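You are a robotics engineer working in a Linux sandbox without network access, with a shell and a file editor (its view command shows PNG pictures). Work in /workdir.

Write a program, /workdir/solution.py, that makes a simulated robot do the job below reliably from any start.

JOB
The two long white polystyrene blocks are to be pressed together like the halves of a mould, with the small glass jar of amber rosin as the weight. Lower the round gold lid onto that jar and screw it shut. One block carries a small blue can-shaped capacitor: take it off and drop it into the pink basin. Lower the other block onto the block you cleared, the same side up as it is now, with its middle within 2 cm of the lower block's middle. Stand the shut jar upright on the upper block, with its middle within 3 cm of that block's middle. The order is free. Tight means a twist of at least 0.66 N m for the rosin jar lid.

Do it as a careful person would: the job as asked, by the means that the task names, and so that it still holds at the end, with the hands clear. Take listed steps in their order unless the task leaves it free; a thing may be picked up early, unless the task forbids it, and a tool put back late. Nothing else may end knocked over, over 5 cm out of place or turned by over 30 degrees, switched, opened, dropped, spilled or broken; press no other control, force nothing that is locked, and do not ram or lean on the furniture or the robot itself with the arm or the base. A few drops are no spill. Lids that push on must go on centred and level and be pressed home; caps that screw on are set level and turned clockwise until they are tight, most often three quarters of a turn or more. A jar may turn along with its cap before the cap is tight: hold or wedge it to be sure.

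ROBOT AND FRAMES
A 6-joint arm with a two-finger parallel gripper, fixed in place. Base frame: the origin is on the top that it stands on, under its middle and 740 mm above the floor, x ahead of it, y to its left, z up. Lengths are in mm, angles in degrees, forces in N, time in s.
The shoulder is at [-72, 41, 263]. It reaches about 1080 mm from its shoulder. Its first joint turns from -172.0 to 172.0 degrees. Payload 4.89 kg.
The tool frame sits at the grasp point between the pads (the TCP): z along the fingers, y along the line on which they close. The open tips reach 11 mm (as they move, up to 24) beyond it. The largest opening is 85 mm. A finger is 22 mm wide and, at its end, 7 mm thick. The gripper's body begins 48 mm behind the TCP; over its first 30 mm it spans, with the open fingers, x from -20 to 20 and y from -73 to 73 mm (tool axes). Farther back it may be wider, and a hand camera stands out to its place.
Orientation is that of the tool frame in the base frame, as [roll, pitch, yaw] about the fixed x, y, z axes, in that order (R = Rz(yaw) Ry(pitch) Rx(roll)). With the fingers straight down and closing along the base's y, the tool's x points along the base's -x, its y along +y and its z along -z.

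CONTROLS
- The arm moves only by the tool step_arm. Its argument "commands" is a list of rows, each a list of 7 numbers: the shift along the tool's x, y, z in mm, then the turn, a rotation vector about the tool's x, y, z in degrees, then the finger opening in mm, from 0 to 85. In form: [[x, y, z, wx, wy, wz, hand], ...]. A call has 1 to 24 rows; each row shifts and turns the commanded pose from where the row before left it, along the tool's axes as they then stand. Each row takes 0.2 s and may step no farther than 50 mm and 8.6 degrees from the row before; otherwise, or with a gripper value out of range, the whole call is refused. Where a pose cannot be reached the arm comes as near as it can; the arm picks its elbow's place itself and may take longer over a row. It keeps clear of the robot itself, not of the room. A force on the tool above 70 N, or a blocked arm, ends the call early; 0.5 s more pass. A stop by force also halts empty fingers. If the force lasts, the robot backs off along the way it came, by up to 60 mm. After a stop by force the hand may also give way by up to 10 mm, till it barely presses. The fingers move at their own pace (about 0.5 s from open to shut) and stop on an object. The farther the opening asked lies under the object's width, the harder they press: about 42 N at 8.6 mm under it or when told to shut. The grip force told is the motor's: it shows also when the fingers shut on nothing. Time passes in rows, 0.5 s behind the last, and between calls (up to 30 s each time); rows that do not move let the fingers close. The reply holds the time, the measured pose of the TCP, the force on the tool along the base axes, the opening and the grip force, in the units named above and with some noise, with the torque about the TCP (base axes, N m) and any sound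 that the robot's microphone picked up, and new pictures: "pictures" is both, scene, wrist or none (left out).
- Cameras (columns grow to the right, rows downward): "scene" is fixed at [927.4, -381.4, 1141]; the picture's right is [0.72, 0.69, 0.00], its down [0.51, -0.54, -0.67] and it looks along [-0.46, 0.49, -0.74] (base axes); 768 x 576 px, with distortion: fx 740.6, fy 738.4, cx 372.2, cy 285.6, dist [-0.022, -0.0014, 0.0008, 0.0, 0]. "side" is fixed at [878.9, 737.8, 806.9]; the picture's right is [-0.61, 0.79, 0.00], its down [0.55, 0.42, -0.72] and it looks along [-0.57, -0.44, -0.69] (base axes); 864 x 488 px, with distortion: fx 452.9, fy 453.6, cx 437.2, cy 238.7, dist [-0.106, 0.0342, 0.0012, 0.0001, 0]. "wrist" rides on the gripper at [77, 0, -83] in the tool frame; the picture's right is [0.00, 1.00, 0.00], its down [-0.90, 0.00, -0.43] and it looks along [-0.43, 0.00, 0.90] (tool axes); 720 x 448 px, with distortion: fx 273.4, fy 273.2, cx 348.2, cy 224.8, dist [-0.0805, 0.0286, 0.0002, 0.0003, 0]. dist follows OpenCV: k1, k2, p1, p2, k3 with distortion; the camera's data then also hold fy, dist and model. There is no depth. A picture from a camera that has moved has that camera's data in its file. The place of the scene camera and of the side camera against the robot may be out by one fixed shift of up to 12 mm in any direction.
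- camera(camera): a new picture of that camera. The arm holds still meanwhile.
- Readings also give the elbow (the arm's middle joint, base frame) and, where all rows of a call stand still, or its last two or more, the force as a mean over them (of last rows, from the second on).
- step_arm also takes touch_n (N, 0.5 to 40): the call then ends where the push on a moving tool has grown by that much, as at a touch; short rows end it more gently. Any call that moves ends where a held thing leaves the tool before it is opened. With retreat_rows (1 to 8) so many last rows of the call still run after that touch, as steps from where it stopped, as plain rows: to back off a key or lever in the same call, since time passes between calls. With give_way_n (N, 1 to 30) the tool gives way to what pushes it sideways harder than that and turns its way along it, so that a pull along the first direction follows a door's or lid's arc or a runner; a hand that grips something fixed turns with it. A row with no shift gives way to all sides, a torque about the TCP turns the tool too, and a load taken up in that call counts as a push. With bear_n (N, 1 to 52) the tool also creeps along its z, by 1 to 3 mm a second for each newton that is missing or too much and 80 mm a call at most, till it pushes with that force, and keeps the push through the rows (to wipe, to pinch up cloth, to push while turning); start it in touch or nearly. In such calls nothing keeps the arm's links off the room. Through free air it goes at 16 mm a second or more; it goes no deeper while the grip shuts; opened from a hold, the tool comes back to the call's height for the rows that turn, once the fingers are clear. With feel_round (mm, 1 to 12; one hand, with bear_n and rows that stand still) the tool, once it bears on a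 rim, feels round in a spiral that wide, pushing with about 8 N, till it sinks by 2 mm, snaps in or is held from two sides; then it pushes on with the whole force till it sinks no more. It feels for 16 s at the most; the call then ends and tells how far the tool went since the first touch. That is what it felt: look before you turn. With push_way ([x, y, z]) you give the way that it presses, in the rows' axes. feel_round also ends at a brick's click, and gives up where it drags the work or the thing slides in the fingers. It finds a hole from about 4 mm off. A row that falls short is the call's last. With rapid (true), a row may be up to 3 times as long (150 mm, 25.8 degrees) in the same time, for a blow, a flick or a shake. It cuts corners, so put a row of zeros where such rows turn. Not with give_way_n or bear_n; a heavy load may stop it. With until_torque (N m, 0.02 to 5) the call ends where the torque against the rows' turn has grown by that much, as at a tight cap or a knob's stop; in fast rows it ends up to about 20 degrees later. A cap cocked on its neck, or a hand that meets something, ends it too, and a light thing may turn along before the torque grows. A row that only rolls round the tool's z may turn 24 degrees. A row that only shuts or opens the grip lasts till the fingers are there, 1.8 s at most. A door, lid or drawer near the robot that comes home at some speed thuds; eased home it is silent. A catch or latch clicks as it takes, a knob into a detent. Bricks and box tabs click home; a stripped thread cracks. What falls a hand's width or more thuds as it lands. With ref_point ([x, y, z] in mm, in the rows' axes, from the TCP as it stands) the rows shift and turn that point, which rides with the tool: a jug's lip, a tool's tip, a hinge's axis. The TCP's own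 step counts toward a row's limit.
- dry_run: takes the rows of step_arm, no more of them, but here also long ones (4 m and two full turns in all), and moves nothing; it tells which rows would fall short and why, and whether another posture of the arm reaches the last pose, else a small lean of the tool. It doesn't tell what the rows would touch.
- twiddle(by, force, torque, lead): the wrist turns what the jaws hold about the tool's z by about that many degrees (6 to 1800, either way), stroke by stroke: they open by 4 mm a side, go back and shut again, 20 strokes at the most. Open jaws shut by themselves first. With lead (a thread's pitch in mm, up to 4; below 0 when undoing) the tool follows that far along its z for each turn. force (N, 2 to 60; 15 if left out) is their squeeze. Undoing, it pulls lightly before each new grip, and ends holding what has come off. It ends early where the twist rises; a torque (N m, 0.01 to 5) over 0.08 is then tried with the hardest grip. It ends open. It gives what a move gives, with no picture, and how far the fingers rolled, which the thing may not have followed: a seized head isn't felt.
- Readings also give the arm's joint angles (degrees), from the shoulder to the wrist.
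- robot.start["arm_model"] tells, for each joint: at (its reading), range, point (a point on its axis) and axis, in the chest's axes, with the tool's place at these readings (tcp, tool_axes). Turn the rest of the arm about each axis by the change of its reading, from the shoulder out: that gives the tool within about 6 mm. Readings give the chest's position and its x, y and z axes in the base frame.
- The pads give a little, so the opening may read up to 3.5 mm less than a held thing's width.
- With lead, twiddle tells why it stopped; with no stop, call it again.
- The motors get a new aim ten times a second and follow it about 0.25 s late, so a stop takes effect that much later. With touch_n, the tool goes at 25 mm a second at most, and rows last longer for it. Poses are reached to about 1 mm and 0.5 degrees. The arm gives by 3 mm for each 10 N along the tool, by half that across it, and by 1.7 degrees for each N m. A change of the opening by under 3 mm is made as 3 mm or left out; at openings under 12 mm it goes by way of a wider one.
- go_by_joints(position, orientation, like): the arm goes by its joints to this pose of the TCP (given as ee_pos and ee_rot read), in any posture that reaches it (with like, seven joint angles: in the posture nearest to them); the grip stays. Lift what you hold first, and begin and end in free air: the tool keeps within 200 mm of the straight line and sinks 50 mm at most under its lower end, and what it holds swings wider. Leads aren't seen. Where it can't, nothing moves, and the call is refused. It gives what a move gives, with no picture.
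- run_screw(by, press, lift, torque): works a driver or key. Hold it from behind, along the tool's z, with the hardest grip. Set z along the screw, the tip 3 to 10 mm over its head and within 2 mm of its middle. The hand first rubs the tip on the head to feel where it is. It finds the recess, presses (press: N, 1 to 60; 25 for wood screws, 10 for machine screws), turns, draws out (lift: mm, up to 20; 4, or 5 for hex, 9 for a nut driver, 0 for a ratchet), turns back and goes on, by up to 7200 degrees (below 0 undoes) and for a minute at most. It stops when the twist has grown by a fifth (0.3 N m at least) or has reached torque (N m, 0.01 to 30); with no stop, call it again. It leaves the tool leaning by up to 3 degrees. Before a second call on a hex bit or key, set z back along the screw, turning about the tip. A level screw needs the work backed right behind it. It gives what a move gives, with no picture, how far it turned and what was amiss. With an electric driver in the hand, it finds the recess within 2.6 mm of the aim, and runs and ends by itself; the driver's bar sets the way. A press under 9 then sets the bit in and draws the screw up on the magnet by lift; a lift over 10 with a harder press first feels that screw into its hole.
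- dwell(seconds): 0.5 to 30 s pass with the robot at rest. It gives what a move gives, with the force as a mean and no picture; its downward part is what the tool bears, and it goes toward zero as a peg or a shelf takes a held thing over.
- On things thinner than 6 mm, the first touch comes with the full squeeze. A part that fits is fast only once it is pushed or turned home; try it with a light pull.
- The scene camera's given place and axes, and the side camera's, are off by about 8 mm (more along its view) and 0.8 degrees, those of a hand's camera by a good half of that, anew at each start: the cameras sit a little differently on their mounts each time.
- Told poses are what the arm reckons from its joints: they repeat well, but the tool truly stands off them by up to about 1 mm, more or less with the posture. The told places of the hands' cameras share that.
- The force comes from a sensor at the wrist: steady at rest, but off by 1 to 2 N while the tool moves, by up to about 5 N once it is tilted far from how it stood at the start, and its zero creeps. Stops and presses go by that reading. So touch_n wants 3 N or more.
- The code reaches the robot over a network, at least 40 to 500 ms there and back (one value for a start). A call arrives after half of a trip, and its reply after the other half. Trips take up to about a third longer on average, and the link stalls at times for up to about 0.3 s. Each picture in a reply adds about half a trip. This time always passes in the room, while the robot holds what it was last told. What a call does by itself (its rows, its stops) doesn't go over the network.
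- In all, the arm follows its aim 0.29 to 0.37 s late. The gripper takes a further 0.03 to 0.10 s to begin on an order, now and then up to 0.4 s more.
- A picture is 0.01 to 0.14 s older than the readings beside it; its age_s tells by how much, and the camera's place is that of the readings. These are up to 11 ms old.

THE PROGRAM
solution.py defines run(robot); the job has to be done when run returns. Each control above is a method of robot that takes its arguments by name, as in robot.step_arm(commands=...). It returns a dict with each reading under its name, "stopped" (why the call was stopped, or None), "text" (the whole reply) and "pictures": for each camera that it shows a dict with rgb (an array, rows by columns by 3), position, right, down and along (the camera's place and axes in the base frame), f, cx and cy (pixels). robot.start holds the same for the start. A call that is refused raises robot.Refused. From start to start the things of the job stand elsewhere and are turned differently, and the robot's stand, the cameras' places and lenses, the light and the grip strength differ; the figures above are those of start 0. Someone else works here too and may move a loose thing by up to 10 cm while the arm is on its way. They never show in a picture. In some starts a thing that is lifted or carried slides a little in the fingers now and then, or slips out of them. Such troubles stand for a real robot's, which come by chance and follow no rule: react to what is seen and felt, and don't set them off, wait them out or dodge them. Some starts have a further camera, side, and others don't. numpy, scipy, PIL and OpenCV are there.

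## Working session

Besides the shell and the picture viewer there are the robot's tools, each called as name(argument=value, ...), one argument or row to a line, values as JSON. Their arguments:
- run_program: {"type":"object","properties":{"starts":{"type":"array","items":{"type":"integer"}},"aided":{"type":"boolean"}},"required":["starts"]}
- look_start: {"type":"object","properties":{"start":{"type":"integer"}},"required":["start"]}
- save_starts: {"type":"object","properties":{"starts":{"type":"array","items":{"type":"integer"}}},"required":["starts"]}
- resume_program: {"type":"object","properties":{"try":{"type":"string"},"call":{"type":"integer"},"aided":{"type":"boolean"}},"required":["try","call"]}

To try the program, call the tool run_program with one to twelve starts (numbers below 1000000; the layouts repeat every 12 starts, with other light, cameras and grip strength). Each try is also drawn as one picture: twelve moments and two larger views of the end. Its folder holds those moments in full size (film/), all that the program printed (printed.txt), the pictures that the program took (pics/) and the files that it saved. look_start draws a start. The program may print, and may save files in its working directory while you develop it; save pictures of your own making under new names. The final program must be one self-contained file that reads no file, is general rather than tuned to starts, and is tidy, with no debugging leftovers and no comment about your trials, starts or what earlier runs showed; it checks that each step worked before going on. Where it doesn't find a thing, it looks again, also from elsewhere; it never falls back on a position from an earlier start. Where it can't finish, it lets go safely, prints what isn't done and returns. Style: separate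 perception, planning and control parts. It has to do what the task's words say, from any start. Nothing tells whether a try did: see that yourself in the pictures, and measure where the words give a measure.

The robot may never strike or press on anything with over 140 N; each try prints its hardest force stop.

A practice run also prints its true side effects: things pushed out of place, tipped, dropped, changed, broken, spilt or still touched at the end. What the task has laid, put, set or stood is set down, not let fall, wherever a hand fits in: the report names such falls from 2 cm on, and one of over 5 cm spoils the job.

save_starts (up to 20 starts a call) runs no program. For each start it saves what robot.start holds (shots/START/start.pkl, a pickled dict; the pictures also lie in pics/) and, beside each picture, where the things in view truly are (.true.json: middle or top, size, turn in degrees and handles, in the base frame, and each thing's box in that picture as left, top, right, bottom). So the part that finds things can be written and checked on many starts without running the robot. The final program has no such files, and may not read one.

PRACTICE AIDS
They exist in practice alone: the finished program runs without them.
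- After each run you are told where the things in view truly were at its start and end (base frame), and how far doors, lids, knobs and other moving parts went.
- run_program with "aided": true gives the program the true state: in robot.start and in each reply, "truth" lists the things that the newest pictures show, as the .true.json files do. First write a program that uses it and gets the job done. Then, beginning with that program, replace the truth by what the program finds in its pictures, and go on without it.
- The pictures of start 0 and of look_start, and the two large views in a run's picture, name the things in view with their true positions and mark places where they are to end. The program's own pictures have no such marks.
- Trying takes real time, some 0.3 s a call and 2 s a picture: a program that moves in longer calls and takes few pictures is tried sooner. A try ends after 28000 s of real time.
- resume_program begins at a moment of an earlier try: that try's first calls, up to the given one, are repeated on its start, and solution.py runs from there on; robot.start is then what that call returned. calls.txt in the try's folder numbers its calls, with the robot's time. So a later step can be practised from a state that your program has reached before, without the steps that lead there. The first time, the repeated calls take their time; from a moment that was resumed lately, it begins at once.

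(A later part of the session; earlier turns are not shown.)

```bash
cd /workdir && cat src/4_job.py
```

```text
# ======================================================================================
# The job
# ======================================================================================

LOWER, UPPER, CAPACITOR = "lower block", "upper block", "capacitor"
OVERVIEW_HEIGHT = 340.0
TIGHT_TORQUE = 0.68
FULL_PRESS = 66.0           # on the lid; the jar then bears some 0.75 N m before it turns along
TIP_OPENING = 36.0          # keeps the fingertips on the lid when the press splays them
RESTING_LID = 35.4          # height of the lid's underside when it lies on the jar's neck


class Job:
    """The steps of the job; each looks first, so that it can be taken up again after a setback."""

    def __init__(self, robot):
        self.robot = robot
        self.reach = Reach(robot.start)
        self.arm = Arm(robot, self.reach)
        self.scene = Scene()
        self.things = self.scene.things
        self.planner = Planner(self.scene, self.reach)
        self.kinds = {LOWER: [BLOCK], UPPER: [BLOCK], CAPACITOR: [CAN, LYING_CAN],
                      "jar": [JAR], "lid": [LID], "basin": [BASIN]}
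        self.last_seen = {}         # where to begin the search for a thing that is lost
        self.failed_grasps = []
        self.hold = None
        self.litter = None          # area covered in the basin before the capacitor went in

    # ---- moving and looking ----------------------------------------------------------

    def travel(self, goal):
        """Go up, across and down to a pose in free air."""
        start = self.arm.pose
        waypoints = []
        if distance(start.xy, goal.xy) > 6 or abs(wrap(start.heading - goal.heading)) > 4:
            height = self.planner.travel_height(start, goal, self.arm.opening, self.hold)
            if not self.hold:
                height += 25
            if height > start.z:
                waypoints.append(self.reach.drawn_in(replace(start, z=height), 8))
            if height > goal.z:
                waypoints.append(replace(goal, z=height))
        self.arm.move(*waypoints, goal, step=30.0 if self.hold else 45.0)
        self.check_hold()

    def view(self):
        screens = hand_solids(self.arm.pose, self.arm.opening)[:5]
        if self.hold:
            screens.append(self.hold.thing_at(self.arm.pose).solid)
        return View(self.arm.picture("wrist"), self.scene.mount, screens)

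    def lose(self, name, xy):
        self.things.pop(name, None)
        self.last_seen[name] = xy

    def search_poses(self, name):
        """Where to look for a thing: where it was, where the fixed cameras put it, then all round."""
        if name in self.last_seen:
            pose = self.planner.viewpoint(self.last_seen[name], 280.0)
            yield from (pose, self.reach.rolled_to(pose, 110.0))
        known = [thing.xy for thing in self.scene.blocks()]
        cameras = [camera for camera in self.robot.start["pictures"] if camera != "wrist"]
        pictures = [self.arm.picture(camera) for camera in cameras + ["wrist"]]
        places = [lead.xy for lead in leads(pictures, self.kinds[name][0])
                  if not known or 100 < min(distance(known, lead.xy)) < 600][:3]
        centre = known[0] if known else np.array(self.robot.start["ee_pos"][:2])
        for xy in places + [centre] + list(centre + circle(270.0, 6)):
            if distance(xy, self.reach.foot) > self.reach.NEAREST + 30:
                yield self.planner.viewpoint(xy, OVERVIEW_HEIGHT)

    def search(self, name):
        for pose in self.search_poses(name):
            self.travel(pose)
            view = self.view()
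            self.scene.follow(view)
            if self.scene.seek([view], name, self.kinds[name], pose.xy, 400):
                return
        raise Setback(f"the {name} is nowhere to be seen")

    def examine(self, name, vantage):
        """See a thing from the pose that vantage gives for it, following it if it was moved."""
        for _ in range(5):
            if name not in self.things:
                self.search(name)
            before = self.things[name]
            self.travel(vantage(before))
            view = self.view()
            if name not in self.scene.follow(view):
                self.lose(name, before.xy)
            elif (distance(self.things[name].xy, before.xy) < 10
                  and abs(wrap(self.things[name].yaw - before.yaw, 180)) < 8):
                return view
        raise Setback(f"the {name} could not be seen clearly")

    def examine_from_above(self, name, height, heading=None):
        return self.examine(name, lambda thing: self.planner.viewpoint(
            thing.xy, thing.top + height, heading))

    # ---- taking and setting down -----------------------------------------------------

    def check_hold(self):
        if self.hold and not self.arm.holds(self.hold.thing.kind):
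            name, self.hold = self.hold.name, None
            self.lose(name, self.arm.pose.xy)
            raise Setback(f"the {name} slipped out of the fingers")

    def take(self, name):
        """Look at a thing from just over it, come down round it and grip it."""
        def hover(thing):
            return self.planner.grasp(name, self.failed_grasps)[0].raised(GRIPS[thing.kind].hover)

        self.arm.set_opening(85.0)
        self.examine(name, hover)
        thing = self.things[name]
        pose, opening = self.planner.grasp(name, self.failed_grasps)
        self.arm.order = opening
        self.travel(pose.raised(thing.kind.height - GRIPS[thing.kind].tips + 25))
        self.arm.settle(replace(pose, z=self.arm.pose.z), 1.0)
        if thing.kind is LID:
            blocked = self.reach_round_lid(pose, opening)
        else:
            blocked = self.arm.feel_down(pose)
        if blocked or not self.arm.grip(thing.kind):
            self.failed_grasps.append(pose)
            self.arm.set_opening(opening)
            raise Setback(f"the fingers did not get round the {name}")
        pose = self.arm.pose
        along = direction(pose.heading)
        centred = replace(thing, xy=pose.xy + along * (along @ (thing.xy - pose.xy)))
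        if thing.kind.half_length:
            centred = replace(centred, yaw=pose.heading)
        self.hold = Hold(name, centred, pose, opening)
        del self.things[name]

    def reach_round_lid(self, pose, opening):
        """The lid is so flat that the tips must find the bench; returns whether they were blocked."""
        swing = tip_reach(LID.width) - tip_reach(opening) + GRIPS[LID].tips
        touched = self.arm.feel_down(pose.raised(-swing - 3))
        if self.arm.pose.z > pose.z - swing + 3.5:
            return True
        self.arm.rise(swing if touched else swing + 3)
        return False

    def lower_onto(self, pose, early=10.0, force=5.0):
        """Carry the held thing over pose and lower it until it is borne."""
        self.travel(pose.raised(early + 8))
        self.arm.settle(pose.raised(early + 8))
        touched = self.arm.feel_down(pose.raised(-4), force)
        self.check_hold()
        if not touched or self.arm.pose.z > pose.z + early:
            raise Setback(f"the {self.hold.name} did not come to rest where it should")

    def let_go(self, z):
        """Open the fingers on a thing that now stands at height z, and lift them clear of it."""
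        hold, self.hold = self.hold, None
        self.things[hold.name] = replace(hold.thing_at(self.arm.pose), z=z)
        self.arm.set_opening(hold.opening)
        self.arm.rise(hold.thing.kind.height - GRIPS[hold.thing.kind].tips + 30)

    def set_down(self, xy, z, headings=range(0, 360, 15)):
        self.lower_onto(self.planner.release(self.hold, xy, z, headings))
        self.let_go(z)

    def shift_to_free_spot(self, name, turning):
        self.take(name)
        thing = self.hold.thing
        self.set_down(self.planner.free_spot(name, thing.kind, thing.xy, turning), 0.0)

    def free_hand(self):
        """Put back what is held, or set it down where it is, and lift the hand clear."""
        self.arm.unload()
        if self.hold:
            try:
                self.arm.rest()
                self.check_hold()
                hold = self.hold
                self.arm.rise(15)
                self.lower_onto(hold.pose, early=25.0)
                self.let_go(hold.thing.z)
            except Setback:
                if self.hold:
                    hold, self.hold = self.hold, None
                    self.arm.feel_down(replace(self.arm.pose, z=hold.pose.z - hold.thing.z - 3))
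                    self.arm.set_opening(hold.opening)
                    self.lose(hold.name, self.arm.pose.xy)
        pose = self.arm.pose
        if pose.z < 270:
            self.arm.move(self.reach.drawn_in(replace(pose, z=270.0), 8))

    # ---- the steps -------------------------------------------------------------------

    def survey(self):
        """Find the things, and find from them how the hand camera truly sits."""
        self.arm.set_opening(85.0)
        for name in (LOWER, UPPER):
            if name not in self.things:
                if not self.scene.seek([self.view()], name, [BLOCK], self.arm.pose.xy, 400):
                    self.search(name)
        for _ in range(2):
            view = self.examine_from_above(LOWER, 200.0)
            if self.scene.seek([view], CAPACITOR, [CAN], self.things[LOWER].xy, 135):
                if self.things[CAPACITOR].z and self.things[LOWER].gap(self.things[CAPACITOR].xy) < 5:
                    break
                del self.things[CAPACITOR]
            self.things[LOWER], self.things[UPPER] = self.things[UPPER], self.things[LOWER]
        else:
            raise Setback("neither block shows the capacitor")

        views = []
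        for pose in self.planner.calibration_poses(self.things[LOWER]):
            self.travel(pose)
            views.append(self.view())
            self.scene.follow(views[-1])
        for name in ("jar", "lid"):
            self.scene.seek(views, name, self.kinds[name], self.things[LOWER].xy, 450)
        mount, agreement = calibrate(views, self.scene.others(CAPACITOR, "basin"))
        print("mount", np.round(mount, 2), round(agreement, 2), list(self.things))
        if agreement < 0.8:
            raise Setback("the views of the things do not agree")
        self.scene.mount = mount
        self.scene.bare = BareMap(self.things[LOWER].xy)
        for view in views:
            self.scene.follow(view)
        for name in ("jar", "lid", "basin"):
            if name not in self.things:
                self.search(name)

    def look_into_basin(self):
        """The hand camera faces the blocks, away from whatever stands behind the basin."""
        def vantage(basin):
            heading = bearing(self.scene.blocks()[0].xy - basin.xy)
            return self.planner.viewpoint(basin.xy - 25 * direction(heading), 300.0, heading)

        view = self.examine("basin", vantage)
        return basin_contents(view, self.things["basin"])

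    def clear_block(self):
        """Take the capacitor off its block and drop it into the basin from low down."""
        if CAPACITOR in self.things or self.litter is None:
            self.litter, spot = self.look_into_basin()
        else:
            litter, spot = self.look_into_basin()
            if litter > self.litter + 200:
                return
        basin, heading = self.things["basin"], self.arm.pose.heading
        self.take(CAPACITOR)
        self.travel(self.hold.pose_for(basin.xy, BASIN.height + 60, heading))
        self.scene.follow(self.view())
        spot = spot + self.things["basin"].xy - basin.xy
        pose = self.hold.pose_for(spot, 18.0, heading)
        self.travel(pose.raised(BASIN.height))
        self.arm.feel_down(pose)
        self.check_hold()
        self.hold = None
        self.arm.set_opening(CAN.width + 14)
        self.arm.rise(BASIN.height + 40, 40.0)
        self.arm.order = 85.0
        self.last_seen[CAPACITOR] = spot
        litter = self.look_into_basin()[0]
        print("litter", self.litter, litter)
        if litter < self.litter + 200:
            raise Setback("the capacitor is not to be seen in the basin")

    def has_room(self, name, turning):
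        thing = self.things[name]
        return thing.z == 0 and self.planner.slack(name, thing.kind, thing.xy, turning) > -4

    def make_room(self, name, turning):
        """Bring a thing to where the upright hand can work on it, unless it is there already."""
        for _ in range(3):
            self.examine_from_above(name, 170.0)
            if self.has_room(name, turning):
                return
            self.shift_to_free_spot(name, turning)
        raise Setback(f"the {name} has no room round it")

    def put_lid_on(self):
        """Lower the lid onto the jar's neck and keep hold of it."""
        self.make_room("jar", turning=True)
        if self.planner.grasp("lid")[0].lean if "lid" in self.things else False:
            self.shift_to_free_spot("lid", turning=False)
        self.take("lid")
        if abs(self.hold.pose.lean) > 3:
            raise Setback("the lid is out of the upright hand's reach")

        def overhead(jar):
            pose = self.reach.rolled_to(Pose(jar.xy, 125.0, 0.0), -100.0)
            return replace(pose, xy=jar.xy - 77 * direction(pose.heading))

        for _ in range(4):
            self.examine("jar", overhead)
            if not self.has_room("jar", turning=True):
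                raise Setback("the jar has been moved to where it cannot be shut")
            jar = self.things["jar"]
            pose = self.hold.pose_for(jar.xy, RESTING_LID, self.arm.pose.heading)
            self.lower_onto(pose, early=10.0, force=3.5)
            print("lid on", np.round(self.arm.pose.point - pose.point, 1))
            if self.arm.pose.z > pose.z + 2:
                self.arm.feel_round()
                print("lid on", np.round(self.arm.pose.point - pose.point, 1))
            if self.arm.pose.z < pose.z + 2:
                self.hold = None
                self.kinds["jar"] = [SHUT_JAR]
                self.things["jar"] = replace(jar, kind=SHUT_JAR)
                self.arm.run_down()
                print("run down", round(wrap(pose.heading - self.arm.pose.heading)), round(self.arm.pose.z - pose.z, 1))
                self.arm.set_opening(76.0)
                self.arm.rise(30)
                return
            self.arm.rise(20)
        raise Setback("the lid does not drop over the jar's neck")

    def twist_lid(self, depth, torque):
        """Set the fingertips on the lid for one stroke; see Arm.press_and_twist."""
        def on_lid(jar):
            return self.reach.rolled_to(Pose(jar.xy, jar.top + tip_reach(TIP_OPENING), 0.0), -30.0)

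        for _ in range(3):
            self.arm.order = 85.0
            self.examine("jar", lambda jar: on_lid(jar).raised(80))
            if self.has_room("jar", turning=True):
                break
            self.shift_to_free_spot("jar", turning=True)
        pose = on_lid(self.things["jar"])
        self.arm.order = TIP_OPENING
        self.arm.move(pose.raised(10), step=25.0)
        self.arm.settle(pose.raised(10), 0.8)
        if not self.arm.feel_down(pose.raised(-4)) or self.arm.pose.z > pose.z + 3:
            raise Setback("the lid does not sit level on the jar")
        print("top", round(self.arm.pose.z - pose.z, 1))
        return self.arm.press_and_twist(depth, torque)

    def tighten(self):
        """Twist the lid under a press just short of the arm's limit, and prove the torque."""
        stretch = distance(self.things["jar"].xy, self.reach.foot) if "jar" in self.things else 0.0
        depth, pressed_home = 0.8 * FULL_PRESS * (0.09 + 0.0006 * stretch), False
        for _ in range(8):
            stroke = self.twist_lid(depth, TIGHT_TORQUE if pressed_home else 1.0)
            if stroke.too_hard:
                depth -= 1.5
            elif stroke.whole and stroke.press > 10:
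                pressed_home |= stroke.press > FULL_PRESS - 2
                depth *= min(FULL_PRESS / stroke.press, 1.6)
            if pressed_home and stroke.twist >= TIGHT_TORQUE:
                return
        raise Setback("the lid did not get tight")

    def stack_offset(self):
        """How far the upper block is from the middle of the lower; infinite if it is not on it."""
        lower, upper = self.things.get(LOWER), self.things.get(UPPER)
        if lower and upper and upper.z == lower.top:
            return distance(lower.xy, upper.xy)
        return math.inf

    def examine_stack(self):
        """From the side, where the lower block shows under the upper."""
        def vantage(block):
            inward = bearing(self.reach.foot - block.xy)
            across = inward + wrap(block.yaw + 90 - inward, 180)
            return self.planner.viewpoint(block.xy + 100 * direction(across), 330.0, across)

        self.examine(UPPER, vantage)
        self.examine(LOWER, vantage)

    def stack_blocks(self):
        """Lower the free block onto the cleared one."""
        self.take(UPPER)

        def beside(lower):
            side = lower.yaw + 90
            side += 180 * (direction(side) @ (self.hold.thing.xy - lower.xy) < 0)
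            pose = self.planner.release(self.hold, lower.xy, lower.top, (lower.yaw, lower.yaw + 180))
            return replace(pose, xy=pose.xy + 150 * direction(side), z=pose.z + 50)

        self.examine(LOWER, beside)
        lower = self.things[LOWER]
        self.set_down(lower.xy, lower.top, (lower.yaw, lower.yaw + 180))
        self.arm.order = 85.0
        self.examine_stack()
        print("stack", self.stack_offset())
        if self.stack_offset() > 10:
            raise Setback("the upper block does not sit on the middle of the lower")

    def weigh_down(self):
        """Stand the shut jar on the middle of the upper block."""
        self.take("jar")

        def across(block):
            return block.yaw + 90, block.yaw - 90

        self.examine(UPPER, lambda block: self.planner.release(
            self.hold, block.xy, block.top, across(block)).raised(60))
        upper = self.things[UPPER]
        self.set_down(upper.xy, upper.top, across(upper))
        self.examine_from_above("jar", 130.0, self.arm.pose.heading)
        self.examine_stack()
        jar, upper = self.things["jar"], self.things[UPPER]
        print("end", distance(jar.xy, upper.xy), jar.z, self.stack_offset())
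        if jar.z != upper.top or distance(jar.xy, upper.xy) > 15:
            raise Setback("the jar does not stand on the middle of the upper block")

    def attempt(self, step, tries=4):
        """Take a step, again after each setback; returns whether it worked."""
        for _ in range(tries):
            try:
                step()
                return True
            except Setback as setback:
                print(f"{step.__name__}: {setback}")
                try:
                    self.free_hand()
                except Setback as second:
                    print(f"freeing the hand: {second}")
        return False


def run(robot):
    job = Job(robot)
    steps = [(job.survey, "finding the things"),
             (job.clear_block, "dropping the capacitor into the basin"),
             (job.put_lid_on, "putting the lid on the jar"),
             (job.tighten, "screwing the lid tight"),
             (job.stack_blocks, "stacking the blocks"),
             (job.weigh_down, "standing the jar on the blocks")]
    for done, (step, _) in enumerate(steps):
        if not job.attempt(step):
            print("Not done: " + "; ".join(what for _, what in steps[done:]) + ".")
            return
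    print("The job is done.")
```

```bash
cd /workdir && cat src/1_perception.py
```

```text
# ======================================================================================
# Perception
# ======================================================================================

class View:
    """A picture with its camera, and the colour measures that tell the things apart."""

    def __init__(self, picture, mount=np.zeros(6), screens=()):
        self.picture = picture
        self.screens = list(screens)            # solids known to stand in the way
        self.remount(mount)
        smooth = cv2.GaussianBlur(np.asarray(picture["rgb"], np.float32), (0, 0), 0.8)
        red, green, blue = cv2.split(np.log(smooth + 4))
        self.blue = blue                        # high on white foam
        self.navy = blue - 2 * red              # high on the capacitor
        self.warmth = red - blue                # high on rosin and gold, low on glass
        self.pink = red - 2 * green + blue      # high on the basin, low on wood

    def remount(self, mount):
        """Correct the told camera pose by a shift and a turn in the camera's own axes."""
        told = np.column_stack([self.picture[axis] for axis in ("right", "down", "along")])
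        self.origin = self.picture["position"] + told @ mount[:3]
        self.axes = told @ Rotation.from_rotvec(mount[3:], degrees=True).as_matrix()

    def flatten(self, points):
        """Points on the undistorted picture plane, and their depths."""
        local = (points - self.origin) @ self.axes
        depth = np.maximum(local[..., 2:], 1.0)
        return local[..., :2] / depth, depth[..., 0]

    def project(self, points):
        flat, _ = self.flatten(points)
        x, y = flat[..., 0], flat[..., 1]
        k1, k2, p1, p2, k3 = self.picture.get("dist", (0.0,) * 5)
        r2 = np.minimum(x * x + y * y, 3.5)
        gain = 1 + r2 * (k1 + r2 * (k2 + r2 * k3))
        u = x * gain + 2 * p1 * x * y + p2 * (r2 + 2 * x * x)
        v = y * gain + 2 * p2 * x * y + p1 * (r2 + 2 * y * y)
        fx, fy = self.picture["f"], self.picture.get("fy", self.picture["f"])
        return np.stack([fx * u + self.picture["cx"], fy * v + self.picture["cy"]], axis=-1)

    def scale(self, points):
        """Pixels to the millimetre at these points."""
        return self.picture["f"] / self.flatten(points)[1]

    def level(self, channel, xy, z):
        """A colour measure on a level grid at height z."""
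        return read(channel, self.project(at_height(xy, z)))


def read(channel, pixels):
    """Values at a 2-D array of pixels; NaN outside the picture."""
    pixels = np.clip(pixels, -9, 9999).astype(np.float32)
    return cv2.remap(channel, pixels, None, cv2.INTER_LINEAR, borderValue=math.nan)


def shifted(image, offset):
    """The image as read at an offset (rows, columns) from each cell."""
    move = np.float32([[1, 0, -offset[1]], [0, 1, -offset[0]]])
    return cv2.warpAffine(image, move, image.shape[::-1], borderValue=math.nan)


def peaks(score, apart, count=4):
    """Indices of the highest positive values of a grid, at least apart cells from each other."""
    score = np.nan_to_num(score).astype(np.float32)
    for _ in range(count):
        row, column = np.unravel_index(np.argmax(score), score.shape)
        if score[row, column] <= 0:
            return
        yield row, column
        cv2.circle(score, (int(column), int(row)), int(apart), 0.0, -1)


# ---- rough places --------------------------------------------------------------------

def block_guesses(view, centre, span, z, cell=5.0):
    """Scored places where a pale, plain top has a block's dark edge all round it."""
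    half = np.array([BLOCK.half_length, BLOCK.half_width])
    rough = np.abs(view.blue - cv2.GaussianBlur(view.blue, (0, 0), 2.0))
    foam = np.clip((0.75 - view.warmth) / 0.2, 0, 1) * np.clip((0.06 - rough) / 0.04, 0, 1)
    cells = grid(centre, span + half[0] + 15, cell)
    planes = [view.level(view.blue, cells, z), view.level(view.blue, cells, z + BLOCK.height),
              view.level(foam, cells, z + BLOCK.height)]
    size, middle = cells.shape[:2], (len(cells) - 1) / 2
    steps = (np.arange(len(cells)) - middle) * cell
    length, width = (2 * int(h / cell) - 1 for h in half)
    best, best_yaw = np.zeros(size, np.float32), np.zeros(size)
    for yaw in range(0, 180, 4):
        turn = cv2.getRotationMatrix2D((middle, middle), -yaw, 1.0)
        foot, top, pale = (cv2.warpAffine(p, turn, size, borderValue=math.nan) for p in planes)
        eye = np.array([direction(yaw), direction(yaw + 90)]) @ (view.origin[:2] - centre)
        score = np.zeros(size, np.float32)
        for axis, strip, weight in ((0, (width, 1), 0.15), (1, (1, length), 0.35)):
            for sign in (-1, 1):
                inner, outer = (sign * np.eye(2)[axis] * (half[axis] + d) / cell for d in (-7, 7))
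                falls = [np.nan_to_num(shifted(p, inner) - shifted(p, outer)) for p in (foot, top)]
                face_seen = np.expand_dims(sign * (eye[axis] - steps) > half[axis], 1 - axis)
                score += weight * cv2.blur(np.clip(np.where(face_seen, *falls) * 2, -0.5, 1), strip)
        score *= cv2.blur(np.nan_to_num(pale), (width - 2, length - 2))
        score = cv2.warpAffine(score, turn, size, flags=cv2.INTER_LINEAR | cv2.WARP_INVERSE_MAP)
        best_yaw[score > best] = yaw
        best = np.maximum(best, score)
    best[distance(cells, centre) > span] = 0
    return [(float(best[i]), Thing(BLOCK, cells[i], z, best_yaw[i]))
            for i in peaks(best, 0.9 * BLOCK.width / cell)]


def guesses(view, kind, centre, span, z=0.0):
    """Scored rough places for a kind of thing that stands at height z within span of centre."""
    if kind is BLOCK:
        return block_guesses(view, centre, span, z)
    channel, height, inner, outer, contrast = {
        CAN: (view.navy, CAN.height - 8, 9, 21, 0.6),
        LYING_CAN: (view.navy, CAN.radius, 8, 27, 0.6),
        JAR: (view.warmth, 31.0, 9, 26, 0.9),
        LID: (view.warmth, LID.height, 22, 34, 0.3),
        SHUT_JAR: (view.warmth, SHUT_JAR.height, 22, 34, 0.3),
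        BASIN: (view.pink, BASIN.height, 122, 165, 0.25),
    }[kind]
    cell = outer / 14
    cells = grid(centre, span + outer, cell)
    image = cv2.GaussianBlur(view.level(channel, cells, z + height), (5, 5), 1.0)
    score = np.zeros_like(image)
    for way in circle(1 / cell, 16):
        fall = np.nan_to_num(shifted(image, way * inner) - shifted(image, way * outer))
        score += np.clip(fall / contrast, -1, 1) / 16
    score[distance(cells, centre) > span] = 0
    yaws = range(0, 180, 30) if kind.half_length else [0]
    return [(float(score[i]), Thing(kind, cells[i], z, yaw))
            for i in peaks(score, outer / cell) for yaw in yaws]


# ---- exact places --------------------------------------------------------------------

def silhouette(view, points, count):
    """Points along the outline of a convex body; each row ends with its normal in the picture."""
    flat, _ = view.flatten(points)
    order = cv2.convexHull(flat.astype(np.float32), returnPoints=False).ravel()
    order = np.append(order, order[0])
    run = np.concatenate([[0], np.cumsum(distance(flat[order[1:]], flat[order[:-1]]))])
    marks = (np.arange(count) + 0.5) / count * run[-1]
    side = np.searchsorted(run, marks) - 1
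    edge = points[order[side + 1]] - points[order[side]]
    samples = points[order[side]] + edge * ((marks - run[side]) / np.diff(run)[side])[:, None]
    tangent = view.project(samples + 1e-3 * edge) - view.project(samples)
    normals = np.column_stack([tangent[:, 1], -tangent[:, 0]])
    return np.hstack([samples, normals / (distance(normals, 0)[:, None] + 1e-12)])


def rosin_outline(view, jar):
    """The rosin shows clearly only through the mouth, as the overlap of two discs."""
    discs = (ROSIN_RADIUS, ROSIN_HEIGHT), (MOUTH_RADIUS, JAR.height)
    parts = []
    for (radius, z), (other_radius, other_z) in (discs, discs[::-1]):
        rim = silhouette(view, jar.to_base(at_height(circle(radius), z)), 64)
        rays = rim[:, :3] - view.origin
        crossing = view.origin + rays * ((jar.z + other_z - view.origin[2]) / rays[:, 2:])
        parts.append(rim[distance(crossing[:, :2], jar.xy) < other_radius])
    return np.vstack(parts) if sum(map(len, parts)) else rim


def expected_edges(view, thing):
    """A thing's outline, the measure that falls across it, the least fall and the bevel."""
    kind = thing.kind
    if kind is JAR:
        return rosin_outline(view, thing), view.warmth, 0.15, 0.0
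    if kind is BLOCK:
        x, y = kind.half_length - BLOCK_BEVEL, kind.half_width - BLOCK_BEVEL
        body = lattice((-x, x), (-y, y), (BLOCK_BEVEL, kind.height - BLOCK_BEVEL))
        return silhouette(view, thing.to_base(body), 160), np.exp(view.blue / 2), 0.6, BLOCK_BEVEL
    if kind is BASIN:
        body, channel, least = at_height(circle(kind.radius), kind.height), view.pink, 0.04
    elif kind in (LID, SHUT_JAR):
        body, channel, least = at_height(circle(LID.radius - 1), kind.height), view.warmth, 0.04
    else:
        body = np.vstack([at_height(circle(CAN.radius), z) for z in (0, CAN.height)])
        if kind is LYING_CAN:
            body = body[:, ::-1] + [-CAN.height / 2, 0, CAN.radius]
        channel, least = view.navy, 0.1
    return silhouette(view, thing.to_base(body), 64), channel, least, 0.0


class Edges:
    """The edges that a view shows within reach pixels of a thing's expected outline."""

    def __init__(self, view, thing, reach, screens):
        outline, channel, least, self.bevel = expected_edges(view, thing)
        points, self.normals = outline[:, :3], outline[:, 3:]
        start = view.project(points) + self.normals * (self.bevel * view.scale(points))[:, None]
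        steps = np.arange(-reach - 1.5, reach + 1.6, 0.5)
        profile = read(channel, start[:, None] + steps[:, None] * self.normals[:, None])
        fall = profile[:, :-4] - profile[:, 4:]
        self.in_sight = np.isfinite(fall[:, fall.shape[1] // 2])
        for screen in view.screens + list(screens):
            self.in_sight &= ~screen.hides(points, view.origin)
        best = 1 + np.argmax(np.nan_to_num(fall[:, 1:-1]), axis=1)
        before, peak, after = (fall[np.arange(len(fall)), best + k] for k in (-1, 0, 1))
        self.found = self.in_sight & (peak > least) & (peak >= before) & (peak >= after)
        offset = steps[best + 2] + (after - before) / np.maximum(2 * peak - before - after, 1e-6) / 4
        self.pixels = (start + offset[:, None] * self.normals)[self.found]
        self.view, self.local = view, thing.to_local(points)[self.found]

    def misfit(self, thing):
        """How many pixels the outline lies outside each edge, with the thing so placed."""
        points = thing.to_base(self.local)
        gap = np.sum((self.view.project(points) - self.pixels) * self.normals[self.found], axis=1)
        return gap + self.bevel * self.view.scale(points)

    def weakest_share(self, part, whole):
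        """The share that one set of outline points has of another, in the direction worst off."""
        part, whole = (self.normals[chosen].T @ self.normals[chosen] for chosen in (part, whole))
        return eigh(part, whole + 0.1 * np.eye(2), eigvals_only=True)[0]


@dataclass(frozen=True)
class Sighting:
    thing: Thing
    in_sight: float         # share of the outline that the view could show
    support: float = 0.0    # share of that which has an edge right on it

    @property
    def sure(self):
        return self.in_sight > 0.35 and self.support > 0.65


def fit(view, thing, slack, screens=()):
    """Pull a thing whose place is right to within slack mm onto the edges in a view.

    Blur makes things look a little larger or smaller, so a common offset of all edges is
    fitted too; a large one means that this is something else.
    """
    scale = float(view.scale(at_height(thing.xy, thing.top)))
    if scale > 5 or distance(thing.xy, view.origin[:2]) > 1.4 * (view.origin[2] - thing.top):
        return Sighting(thing, 0.0)
    wide = max(3.0, slack * scale)
    weights = [0.05, 0.05, 0.05 if thing.kind.half_length else 10.0, 1.0]
    leeway = 1.0 + scale * (3.0 if thing.kind is BASIN else 0.4)
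    for reach in (wide, max(3.0, wide / 2), leeway + 1.5, leeway + 1.0):
        edges = Edges(view, thing, reach, screens)
        in_sight = edges.weakest_share(edges.in_sight, slice(None))
        if edges.found.sum() < 14:
            return Sighting(thing, in_sight)
        solved = least_squares(
            lambda p: np.append(edges.misfit(thing.nudged(p)) + p[3], p * weights),
            np.zeros(4), bounds=(-slack, slack), loss="cauchy", f_scale=reach / 4, max_nfev=20)
        thing = thing.nudged(solved.x)
    close = edges.found.copy()
    close[edges.found] = (np.abs(solved.fun[:-4]) < leeway) & (abs(solved.x[3]) < leeway)
    support = min(close.sum() / edges.in_sight.sum(), 2 * edges.weakest_share(close, edges.in_sight))
    return Sighting(thing, in_sight, support)


def calibrate(views, things):
    """The hand camera's true seat on its mount, from views of the same things from all sides.

    Returns the correction and the share of the edges that agree with it; that share is low
    if something was moved between the views.
    """
    traced = []
    for index, thing in enumerate(things):
        others = [other.solid for other in things if other is not thing]
        for view in views:
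            seen = fit(view, thing, 14, others)
            if seen.sure and seen.in_sight > 0.7:
                traced.append((index, Edges(view, seen.thing, 2.5, others)))
    if len({id(edges.view) for _, edges in traced}) < len(views):
        return np.zeros(6), 0.0

    def misfit(p):
        for view in views:
            view.remount(p[:6])
        own = p[6:].reshape(-1, 4)
        gaps = [edges.misfit(things[i].nudged(own[i])) + own[i, 3] for i, edges in traced]
        return np.concatenate(gaps + [p[:6] / [10, 10, 10, 1, 1, 1], p[6:] / 100])

    start = least_squares(misfit, np.zeros(6 + 4 * len(things)), method="lm").x
    solved = least_squares(misfit, start, loss="cauchy", f_scale=0.5)
    return solved.x[:6], float(np.mean(np.abs(misfit(solved.x)) < 1))


# ---- what is known of the bench ------------------------------------------------------

class BareMap:
    """Where the bench top has been seen as bare wood, so that nothing stands there."""
    CELL = 4.0

    def __init__(self, centre):
        self.cells = grid(centre, 600, self.CELL)
        self.bare = np.zeros(self.cells.shape[:2], bool)

    def add(self, view, things):
        """The wood's colour is taken from right round the things, as this view shows it."""
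        gaps = np.min([thing.gap(self.cells) for thing in things], axis=0)
        steep = distance(self.cells, view.origin[:2]) < 1.1 * view.origin[2]
        colours = [cv2.GaussianBlur(view.level(channel, self.cells, 0.0), (5, 5), 1.0)
                   for channel in (view.warmth, view.pink, view.blue + view.warmth)]
        sample = steep & (gaps > 10) & (gaps < 80) & (colours[0] > 0.6)
        if sample.sum() > 400:
            warmer, pinker, brighter = (colour - np.median(colour[sample]) for colour in colours)
            self.bare |= (steep & (warmer > -0.2) & (warmer < 0.35) & (np.abs(pinker) < 0.1)
                          & (brighter > -0.3 - 4 * np.clip(warmer, 0, 0.12)))

    def room(self, things):
        """How far each cell is from anything but bare wood, the given things and their shadows."""
        gaps = np.min([thing.gap(self.cells) for thing in things], axis=0)
        free = (self.bare | (gaps < 6)).astype(np.uint8)
        free = cv2.morphologyEx(free, cv2.MORPH_CLOSE, np.ones((3, 3), np.uint8))
        _, patches = cv2.connectedComponents(1 - free)
        free[~np.isin(patches, patches[gaps > 40])] = 1
        return self.CELL * cv2.distanceTransform(free, cv2.DIST_L2, 5)

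    def lookup(self, values, xy):
        index = np.round((xy - self.cells[0, 0]) / self.CELL).astype(int).clip(0, len(values) - 1)
        return values[index[..., 0], index[..., 1]]


class Scene:
    """The things of the job as last seen, by name."""

    def __init__(self):
        self.things = {}
        self.mount = np.zeros(6)
        self.bare = None

    def others(self, *names):
        return [thing for name, thing in self.things.items() if name not in names]

    def blocks(self, *but):
        return [thing for thing in self.others(*but) if thing.kind is BLOCK]

    def screens(self, name):
        """The other things as they may stand in the way; the basin is open at the top."""
        return [thing.solid for thing in self.others(name, "basin")]

    def can_stand(self, name, thing):
        """Whether a thing could be there: on the bench or on a block, and in no other thing."""
        carried = any(abs(block.top - thing.z) < 1 and block.gap(thing.xy) < 5
                      for block in self.blocks(name))
        return (thing.z == 0 or carried and thing.kind is not BASIN) and not any(
            other.z < thing.top and thing.z < other.top
            and other.gap(thing.xy) < 0.6 * thing.kind.width / 2
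            for other in self.others(name, "basin"))

    def seek(self, views, name, kinds, centre, span):
        """Note the place on which the views agree best, for a thing of any of these kinds."""
        levels = {0.0} | {block.top for block in self.blocks(name)}
        screens, found = self.screens(name), []
        for view, kind, z in itertools.product(views, kinds, levels):
            least, slack = (0.35, 16) if kind in (BLOCK, BASIN) else (0.55, 10)
            for score, rough in guesses(view, kind, centre, span, z):
                if score > least and self.can_stand(name, rough):
                    seen = fit(view, rough, slack, screens)
                    if seen.sure and self.can_stand(name, seen.thing):
                        found.append((score + 2 * seen.support, view, seen.thing))

        def agreement(entry):
            return sum(max((merit for merit, source, thing in found
                            if source is view and distance(thing.xy, entry[2].xy) < 12), default=0)
                       for view in views) + entry[0]

        if found:
            self.things[name] = max(found, key=agreement)[2]
        return bool(found)

    def follow(self, view):
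        """Check each known thing against a view, and find it again if it has been moved.

        Returns the names of the things that were seen.
        """
        seen, missed = set(), []
        for name, thing in self.things.items():
            sighting = fit(view, thing, 8, self.screens(name))
            if sighting.sure:
                self.things[name] = sighting.thing
                seen.add(name)
            elif sighting.in_sight > 0.6:
                missed.append(name)
        for name in missed:
            thing = self.things[name]
            if self.seek([view], name, [thing.kind], thing.xy, 130):
                seen.add(name)
        if self.bare is not None:
            self.bare.add(view, self.others("basin"))
        return seen


def leads(pictures, kind):
    """Rough places of a kind of thing in uncalibrated pictures, the likeliest first."""
    scored = [guess for picture in pictures
              for guess in guesses(View(picture), kind, np.zeros(2), 1100)]
    ranked = sorted(scored, key=lambda guess: -guess[0] - 0.3 * sum(
        score for score, other in scored if distance(other.xy, guess[1].xy) < 50))
    chosen = []
    for _, thing in ranked:
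        if all(distance(thing.xy, other.xy) > 150 for other in chosen):
            chosen.append(thing)
    return chosen


def basin_contents(view, basin):
    """The area that things cover in the basin, and the middling spot farthest from them."""
    cell = 2.0
    cells = grid(basin.xy, 90, cell)
    offset = distance(cells, basin.xy)
    pink = np.nan_to_num(view.level(view.pink, cells, 10.0))
    clear = pink > np.median(pink) - 0.17
    room = cell * cv2.distanceTransform(clear.astype(np.uint8), cv2.DIST_L2, 5)
    merit = np.where(offset < 36, np.minimum(room, 35) - 0.2 * offset, -np.inf)
    spot = cells[np.unravel_index(np.argmax(merit), merit.shape)]
    return cell ** 2 * np.sum(~clear & (offset < 90)), spot
```

```bash
cd /workdir && cat src/2_planning.py; cat tmp/exp_head.py; cat tmp/tr.py; ls runs | tail -20
```

```text
# ======================================================================================
# Planning
# ======================================================================================

class Reach:
    """What the arm can reach, and the ways between poses that keep it in one posture."""
    SIDE_STEP, ARM, WRIST, TOOL = 133.5, 817.0, 100.0, 242.0
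    ROLL_LIMIT, NEAREST = 165.0, 260.0

    def __init__(self, start):
        joints = np.array(start["arm_model"]["point"]) + start["chest position"]
        self.foot, self.shoulder_height = joints[0, :2], joints[1, 2]

    def solve(self, pose):
        """The angles of the first and the last joint, and how much farther the arm could stretch."""
        x, y, z = pose.axes.T
        wrist = pose.point - self.TOOL * z - at_height(self.foot, self.shoulder_height)
        aside = math.asin(self.SIDE_STEP / max(distance(wrist[:2], 0), self.SIDE_STEP))
        swing = bearing(wrist) - math.degrees(aside)
        link = np.cross(z, at_height(direction(swing + 90), 0))
        link /= distance(link, 0)
        forearm_end = wrist - self.WRIST * link
        stretch = math.hypot(forearm_end[:2] @ direction(swing), forearm_end[2])
        return swing, bearing([-link @ x, link @ y]), self.ARM - stretch

    def roll(self, pose):
        return self.solve(pose)[1]

    def allows(self, pose, spare=28.0):
        _, roll, left = self.solve(pose)
        return (left >= spare and abs(roll) <= self.ROLL_LIMIT
                and distance(pose.xy, self.foot) > self.NEAREST)

    def rolled_to(self, pose, roll):
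        """The same upright pose, with the last joint at this angle."""
        return replace(pose, heading=self.solve(pose)[0] + 180 - roll)

    def drawn_in(self, pose, spare=20.0):
        """The pose, brought towards the arm's foot as far as needed to be reached."""
        inward = direction(bearing(self.foot - pose.xy))
        for _ in range(6):
            pose = replace(pose, xy=pose.xy + inward * max(0.0, spare - self.solve(pose)[2]))
        return pose

    def route(self, start, goal, step):
        """Poses from start to goal, in an arc round the foot, without winding the wrist up."""
        (swing_a, roll_a, spare_a), (swing_b, roll_b, spare_b) = self.solve(start), self.solve(goal)
        turn = swing_b - swing_a - (roll_b - roll_a)
        turn += wrap(goal.heading - start.heading - turn)
        ends = np.array([[distance(pose.xy, self.foot), bearing(pose.xy - self.foot), pose.z,
                          heading, pose.lean]
                         for pose, heading in ((start, start.heading), (goal, start.heading + turn))])
        span = ends[1] - ends[0]
        length = math.hypot(span[0], math.radians(span[1]) * ends[:, 0].max(), span[2])
        count = max(1, math.ceil(length / step), math.ceil(math.hypot(span[3], span[4]) / 8))
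        return [self.drawn_in(Pose(self.foot + radius * direction(angle), *rest),
                              min(spare_a, spare_b, 20.0))
                for radius, angle, *rest in np.linspace(*ends, count + 1)[1:]]


@dataclass(frozen=True)
class Grip:
    """How a kind of thing is taken."""
    tips: float         # height of the shut fingertips over its underside
    openings: tuple     # openings to come down with, the preferred one first
    hover: float        # how far over the grasp the last look is taken


GRIPS = {
    CAN: Grip(8.0, (55.0, 42.0), 70.0),
    LYING_CAN: Grip(3.0, (50.0, 38.0), 100.0),
    JAR: Grip(6.0, (84.0, 76.0), 100.0),
    SHUT_JAR: Grip(6.0, (84.0, 76.0), 120.0),
    LID: Grip(0.3, (68.0, 64.0), 95.0),
    BLOCK: Grip(56.0, (82.0, 74.0, 68.0), 175.0),
}


@dataclass(frozen=True)
class Hold:
    """A thing in the hand: where it stood, and the hand's pose, when it was gripped."""
    name: str
    thing: Thing
    pose: Pose
    opening: float      # the opening that lets it go

    def offset(self, heading):
        return turned(self.thing.xy - self.pose.xy, heading - self.pose.heading)

    def thing_at(self, pose):
        return Thing(self.thing.kind, pose.xy + self.offset(pose.heading),
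                     self.thing.z + pose.z - self.pose.z,
                     self.thing.yaw + pose.heading - self.pose.heading)

    def pose_for(self, xy, z, heading):
        """The hand's pose that puts the thing's underside at xy and z."""
        return Pose(xy - self.offset(heading), self.pose.z + z - self.thing.z, heading, self.pose.lean)


def hand_points(pose, opening):
    return np.vstack([solid.samples() for solid in hand_solids(pose, opening)])


class Planner:
    """Chooses grasps, spots and travel heights that keep clear of all that the scene holds."""
    CLUTTER_HEIGHT = 70.0       # allowed for over parts of the bench that are not bare
    TRAVEL_MARGIN = 18.0

    def __init__(self, scene, reach):
        self.scene, self.reach = scene, reach

    def room(self):
        return self.scene.bare.room(self.scene.others("basin"))

    def merit(self, pose, opening, name, room):
        """How well the hand fits in at a pose; None if it would touch something."""
        if not self.reach.allows(pose):
            return None
        points = hand_points(pose, opening)
        gap = min((thing.solid.gap(points).min() for thing in self.scene.others(name)
                   if thing.top > points[:, 2].min() + 1), default=99.0)
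        if gap < 4:
            return None
        low = points[points[:, 2] < self.CLUTTER_HEIGHT, :2]
        bare = np.minimum(self.scene.bare.lookup(room, low), 12).mean() if len(low) else 12
        return min(gap, 25) + bare

    def grasps(self, thing, lean):
        """Every way to take a thing at this lean, as (pose, opening, cost)."""
        grip = GRIPS[thing.kind]
        z = (thing.z + grip.tips + tip_reach(thing.kind.width) * math.cos(math.radians(lean))
             + PAD_HALF_WIDTH * abs(math.sin(math.radians(lean))))
        headings = (thing.yaw, thing.yaw + 180) if thing.kind.half_length else range(0, 360, 15)
        shifts = (0, -35, 35, -70, 70) if thing.kind is BLOCK else (0,)
        for heading, shift, (rank, opening) in itertools.product(
                headings, shifts, enumerate(grip.openings)):
            pose = Pose(thing.xy + shift * direction(thing.yaw), z, heading, lean)
            yield pose, opening, 5 * rank + 0.3 * abs(shift) + 0.02 * abs(self.reach.roll(pose))

    def grasp(self, name, failed=()):
        """The best pose and opening for taking a thing, leaning only as far as the reach needs."""
        thing, room = self.scene.things[name], self.room()
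        for size in (0, 10, 15, 20, 25, 30):
            options = []
            for lean in {size, -size}:
                for pose, opening, cost in self.grasps(thing, lean):
                    merit = self.merit(pose, opening, name, room)
                    if merit is not None:
                        cost += 30 * sum(distance(pose.xy, other.xy) < 15
                                         and abs(wrap(pose.heading - other.heading, 180)) < 35
                                         for other in failed)
                        options.append((merit - cost, pose, opening))
            if options:
                return max(options, key=lambda option: option[0])[1:]
        raise Setback(f"there is no room to grip the {name}")

    def release(self, hold, xy, z, headings=range(0, 360, 15)):
        """The best pose for letting a held thing go with its underside at xy and z."""
        room, options = self.room(), []
        for heading in headings:
            pose = hold.pose_for(xy, z, heading)
            merit = self.merit(pose, hold.opening, hold.name, room)
            if merit is not None:
                turn = abs(self.reach.roll(pose) - self.reach.roll(hold.pose))
                options.append((merit - 0.02 * turn, pose))
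        if not options:
            raise Setback(f"there is no room to set the {hold.name} down")
        return max(options, key=lambda option: option[0])[1]

    def slack(self, name, kind, xy, turning):
        """By how much spots on the bench exceed what a thing needs to be worked on there.

        It needs bare wood under it, an upright hand over it and room for the fingers; for
        turning, also room for the hand to go all the way round.
        """
        hand = hand_points(Pose(np.zeros(2), SHUT_JAR.height, 0.0), 72.0)
        radius = distance(xy, self.reach.foot)
        own = [self.scene.things[name]] if name in self.scene.things else []
        room = self.scene.bare.room(self.scene.others("basin", name) + own)
        slacks = [self.scene.bare.lookup(room, xy) - kind.radius - (16 if turning else 6),
                  self.reach.ARM + 65 - radius, radius - self.reach.NEAREST - 100]
        for other in self.scene.others(name):
            level_with = hand[hand[:, 2] < other.top + 10, :2] if turning else hand[:0, :2]
            needed = distance(level_with, 0).max(initial=kind.radius + 14) + 6
            slacks.append(other.gap(xy) - needed)
        return np.min(slacks, axis=0)

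    def free_spot(self, name, kind, near, turning):
        """A spot close to near where a thing can be worked on."""
        cells = self.scene.bare.cells
        slack = self.slack(name, kind, cells, turning)
        merit = np.where(slack > 2, np.minimum(slack, 20) - 0.1 * distance(cells, near), -np.inf)
        if not np.isfinite(merit.max()):
            raise Setback(f"there is no free spot for the {name}")
        return cells[np.unravel_index(np.argmax(merit), merit.shape)]

    def travel_height(self, start, goal, opening, hold):
        """The lowest height of the TCP at which the hand and its load clear all on their way."""
        room = None if self.scene.bare is None else self.room()
        height = 0.0
        for pose in [start] + self.reach.route(start, goal, 20):
            pose = replace(pose, z=0.0)
            points = hand_points(pose, opening)
            if hold:
                points = np.vstack([points, hold.thing_at(pose).solid.samples()])
            under = np.full(len(points), self.CLUTTER_HEIGHT)
            if room is not None:
                under[self.scene.bare.lookup(room, points[:, :2]) > 4] = 0.0
            for thing in self.scene.things.values():
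                near = thing.gap(points[:, :2]) < self.TRAVEL_MARGIN
                under[near] = np.maximum(under[near], thing.top)
            height = max(height, np.max(under - points[:, 2]) + self.TRAVEL_MARGIN)
        return height

    def viewpoint(self, xy, z, heading=None):
        """An upright pose over xy, or as near as the arm gets; by default it looks outwards."""
        pose = self.reach.drawn_in(Pose(np.asarray(xy, float), z, 0.0), 35)
        roll = 0.0 if heading is None else self.reach.roll(replace(pose, heading=heading))
        return self.reach.rolled_to(pose, np.clip(roll, -155, 155))

    def calibration_poses(self, block):
        """Views of a block from two heights and three sides; the last looks past it, outwards."""
        inward = bearing(self.reach.foot - block.xy)
        across = inward + wrap(block.yaw + 90 - inward, 180)
        return [self.viewpoint(block.xy - out * direction(across), z, across + turn)
                for turn, z, out in ((90, 340, 0), (90, 235, 0), (0, 340, 0), (-90, 235, 0),
                                     (-90, 300, 90), (0, 240, 70))]



def make(robot):
    reach = Reach.__new__(Reach)
    reach.foot, reach.shoulder_height = np.array([60.0, 0.0]), 262.9
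    return reach, Arm(robot, reach)

def truth(robot):
    r = robot.camera(camera="scene")
    t = r["truth"]; t = t["things"] if isinstance(t, dict) else t
    jar = [x for x in t if x["name"] == "rosin jar"]
    lid = [x for x in t if x["name"].startswith("rosin jar") and x["name"] != "rosin jar"]
    if not jar or not lid:
        r = robot.camera(camera="wrist")
        t = r["truth"]; t = t["things"] if isinstance(t, dict) else t
        jar = jar or [x for x in t if x["name"] == "rosin jar"]
        lid = lid or [x for x in t if x["name"].startswith("rosin jar") and x["name"] != "rosin jar"]
    return jar[0], lid[0]
"""compact trace: tr.py run [from [to]]"""
import sys,re,glob
d=glob.glob(f'/workdir/runs/{sys.argv[1]}*')[0]
a=int(sys.argv[2]) if len(sys.argv)>2 else 1; b=int(sys.argv[3]) if len(sys.argv)>3 else 9999
last={}
for l in open(d+'/trace.txt'):
    n=int(l.split()[0]); head,rest=l.rstrip().split(': ',1)
    names=head.split()[-1].split('>')
    if rest.startswith(('wrist','scene','side')):
        cam=rest.split()[0]; items=rest[len(cam)+1:].split('; '); ch=[]
        for it in items:
            if it and it not in last: ch.append(it.replace('.0','').replace('polystyre','B').replace('dead capa','C').replace('rosin jar','J').replace('scrap bas','S')); last[it]=1
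        rest=cam+' '+'; '.join(ch)
    else:
        rest=re.sub(r"stopped in row (\d+): the ",r"STOP\1 ",rest).replace(', ',',').replace("'",'')[:175]
    if a<=n<=b: print(n,'>'.join(names[1:][-3:]),rest)
013_start23
014_start4
015_start4
016_start4
017_start4
018_start4
019_start4
020_start4
021_start4
022_start4
023_start4
024_start4
025_start4
026_start10
026_start2
026_start4
026_start7
027_start10
027_start2
027_start7
```

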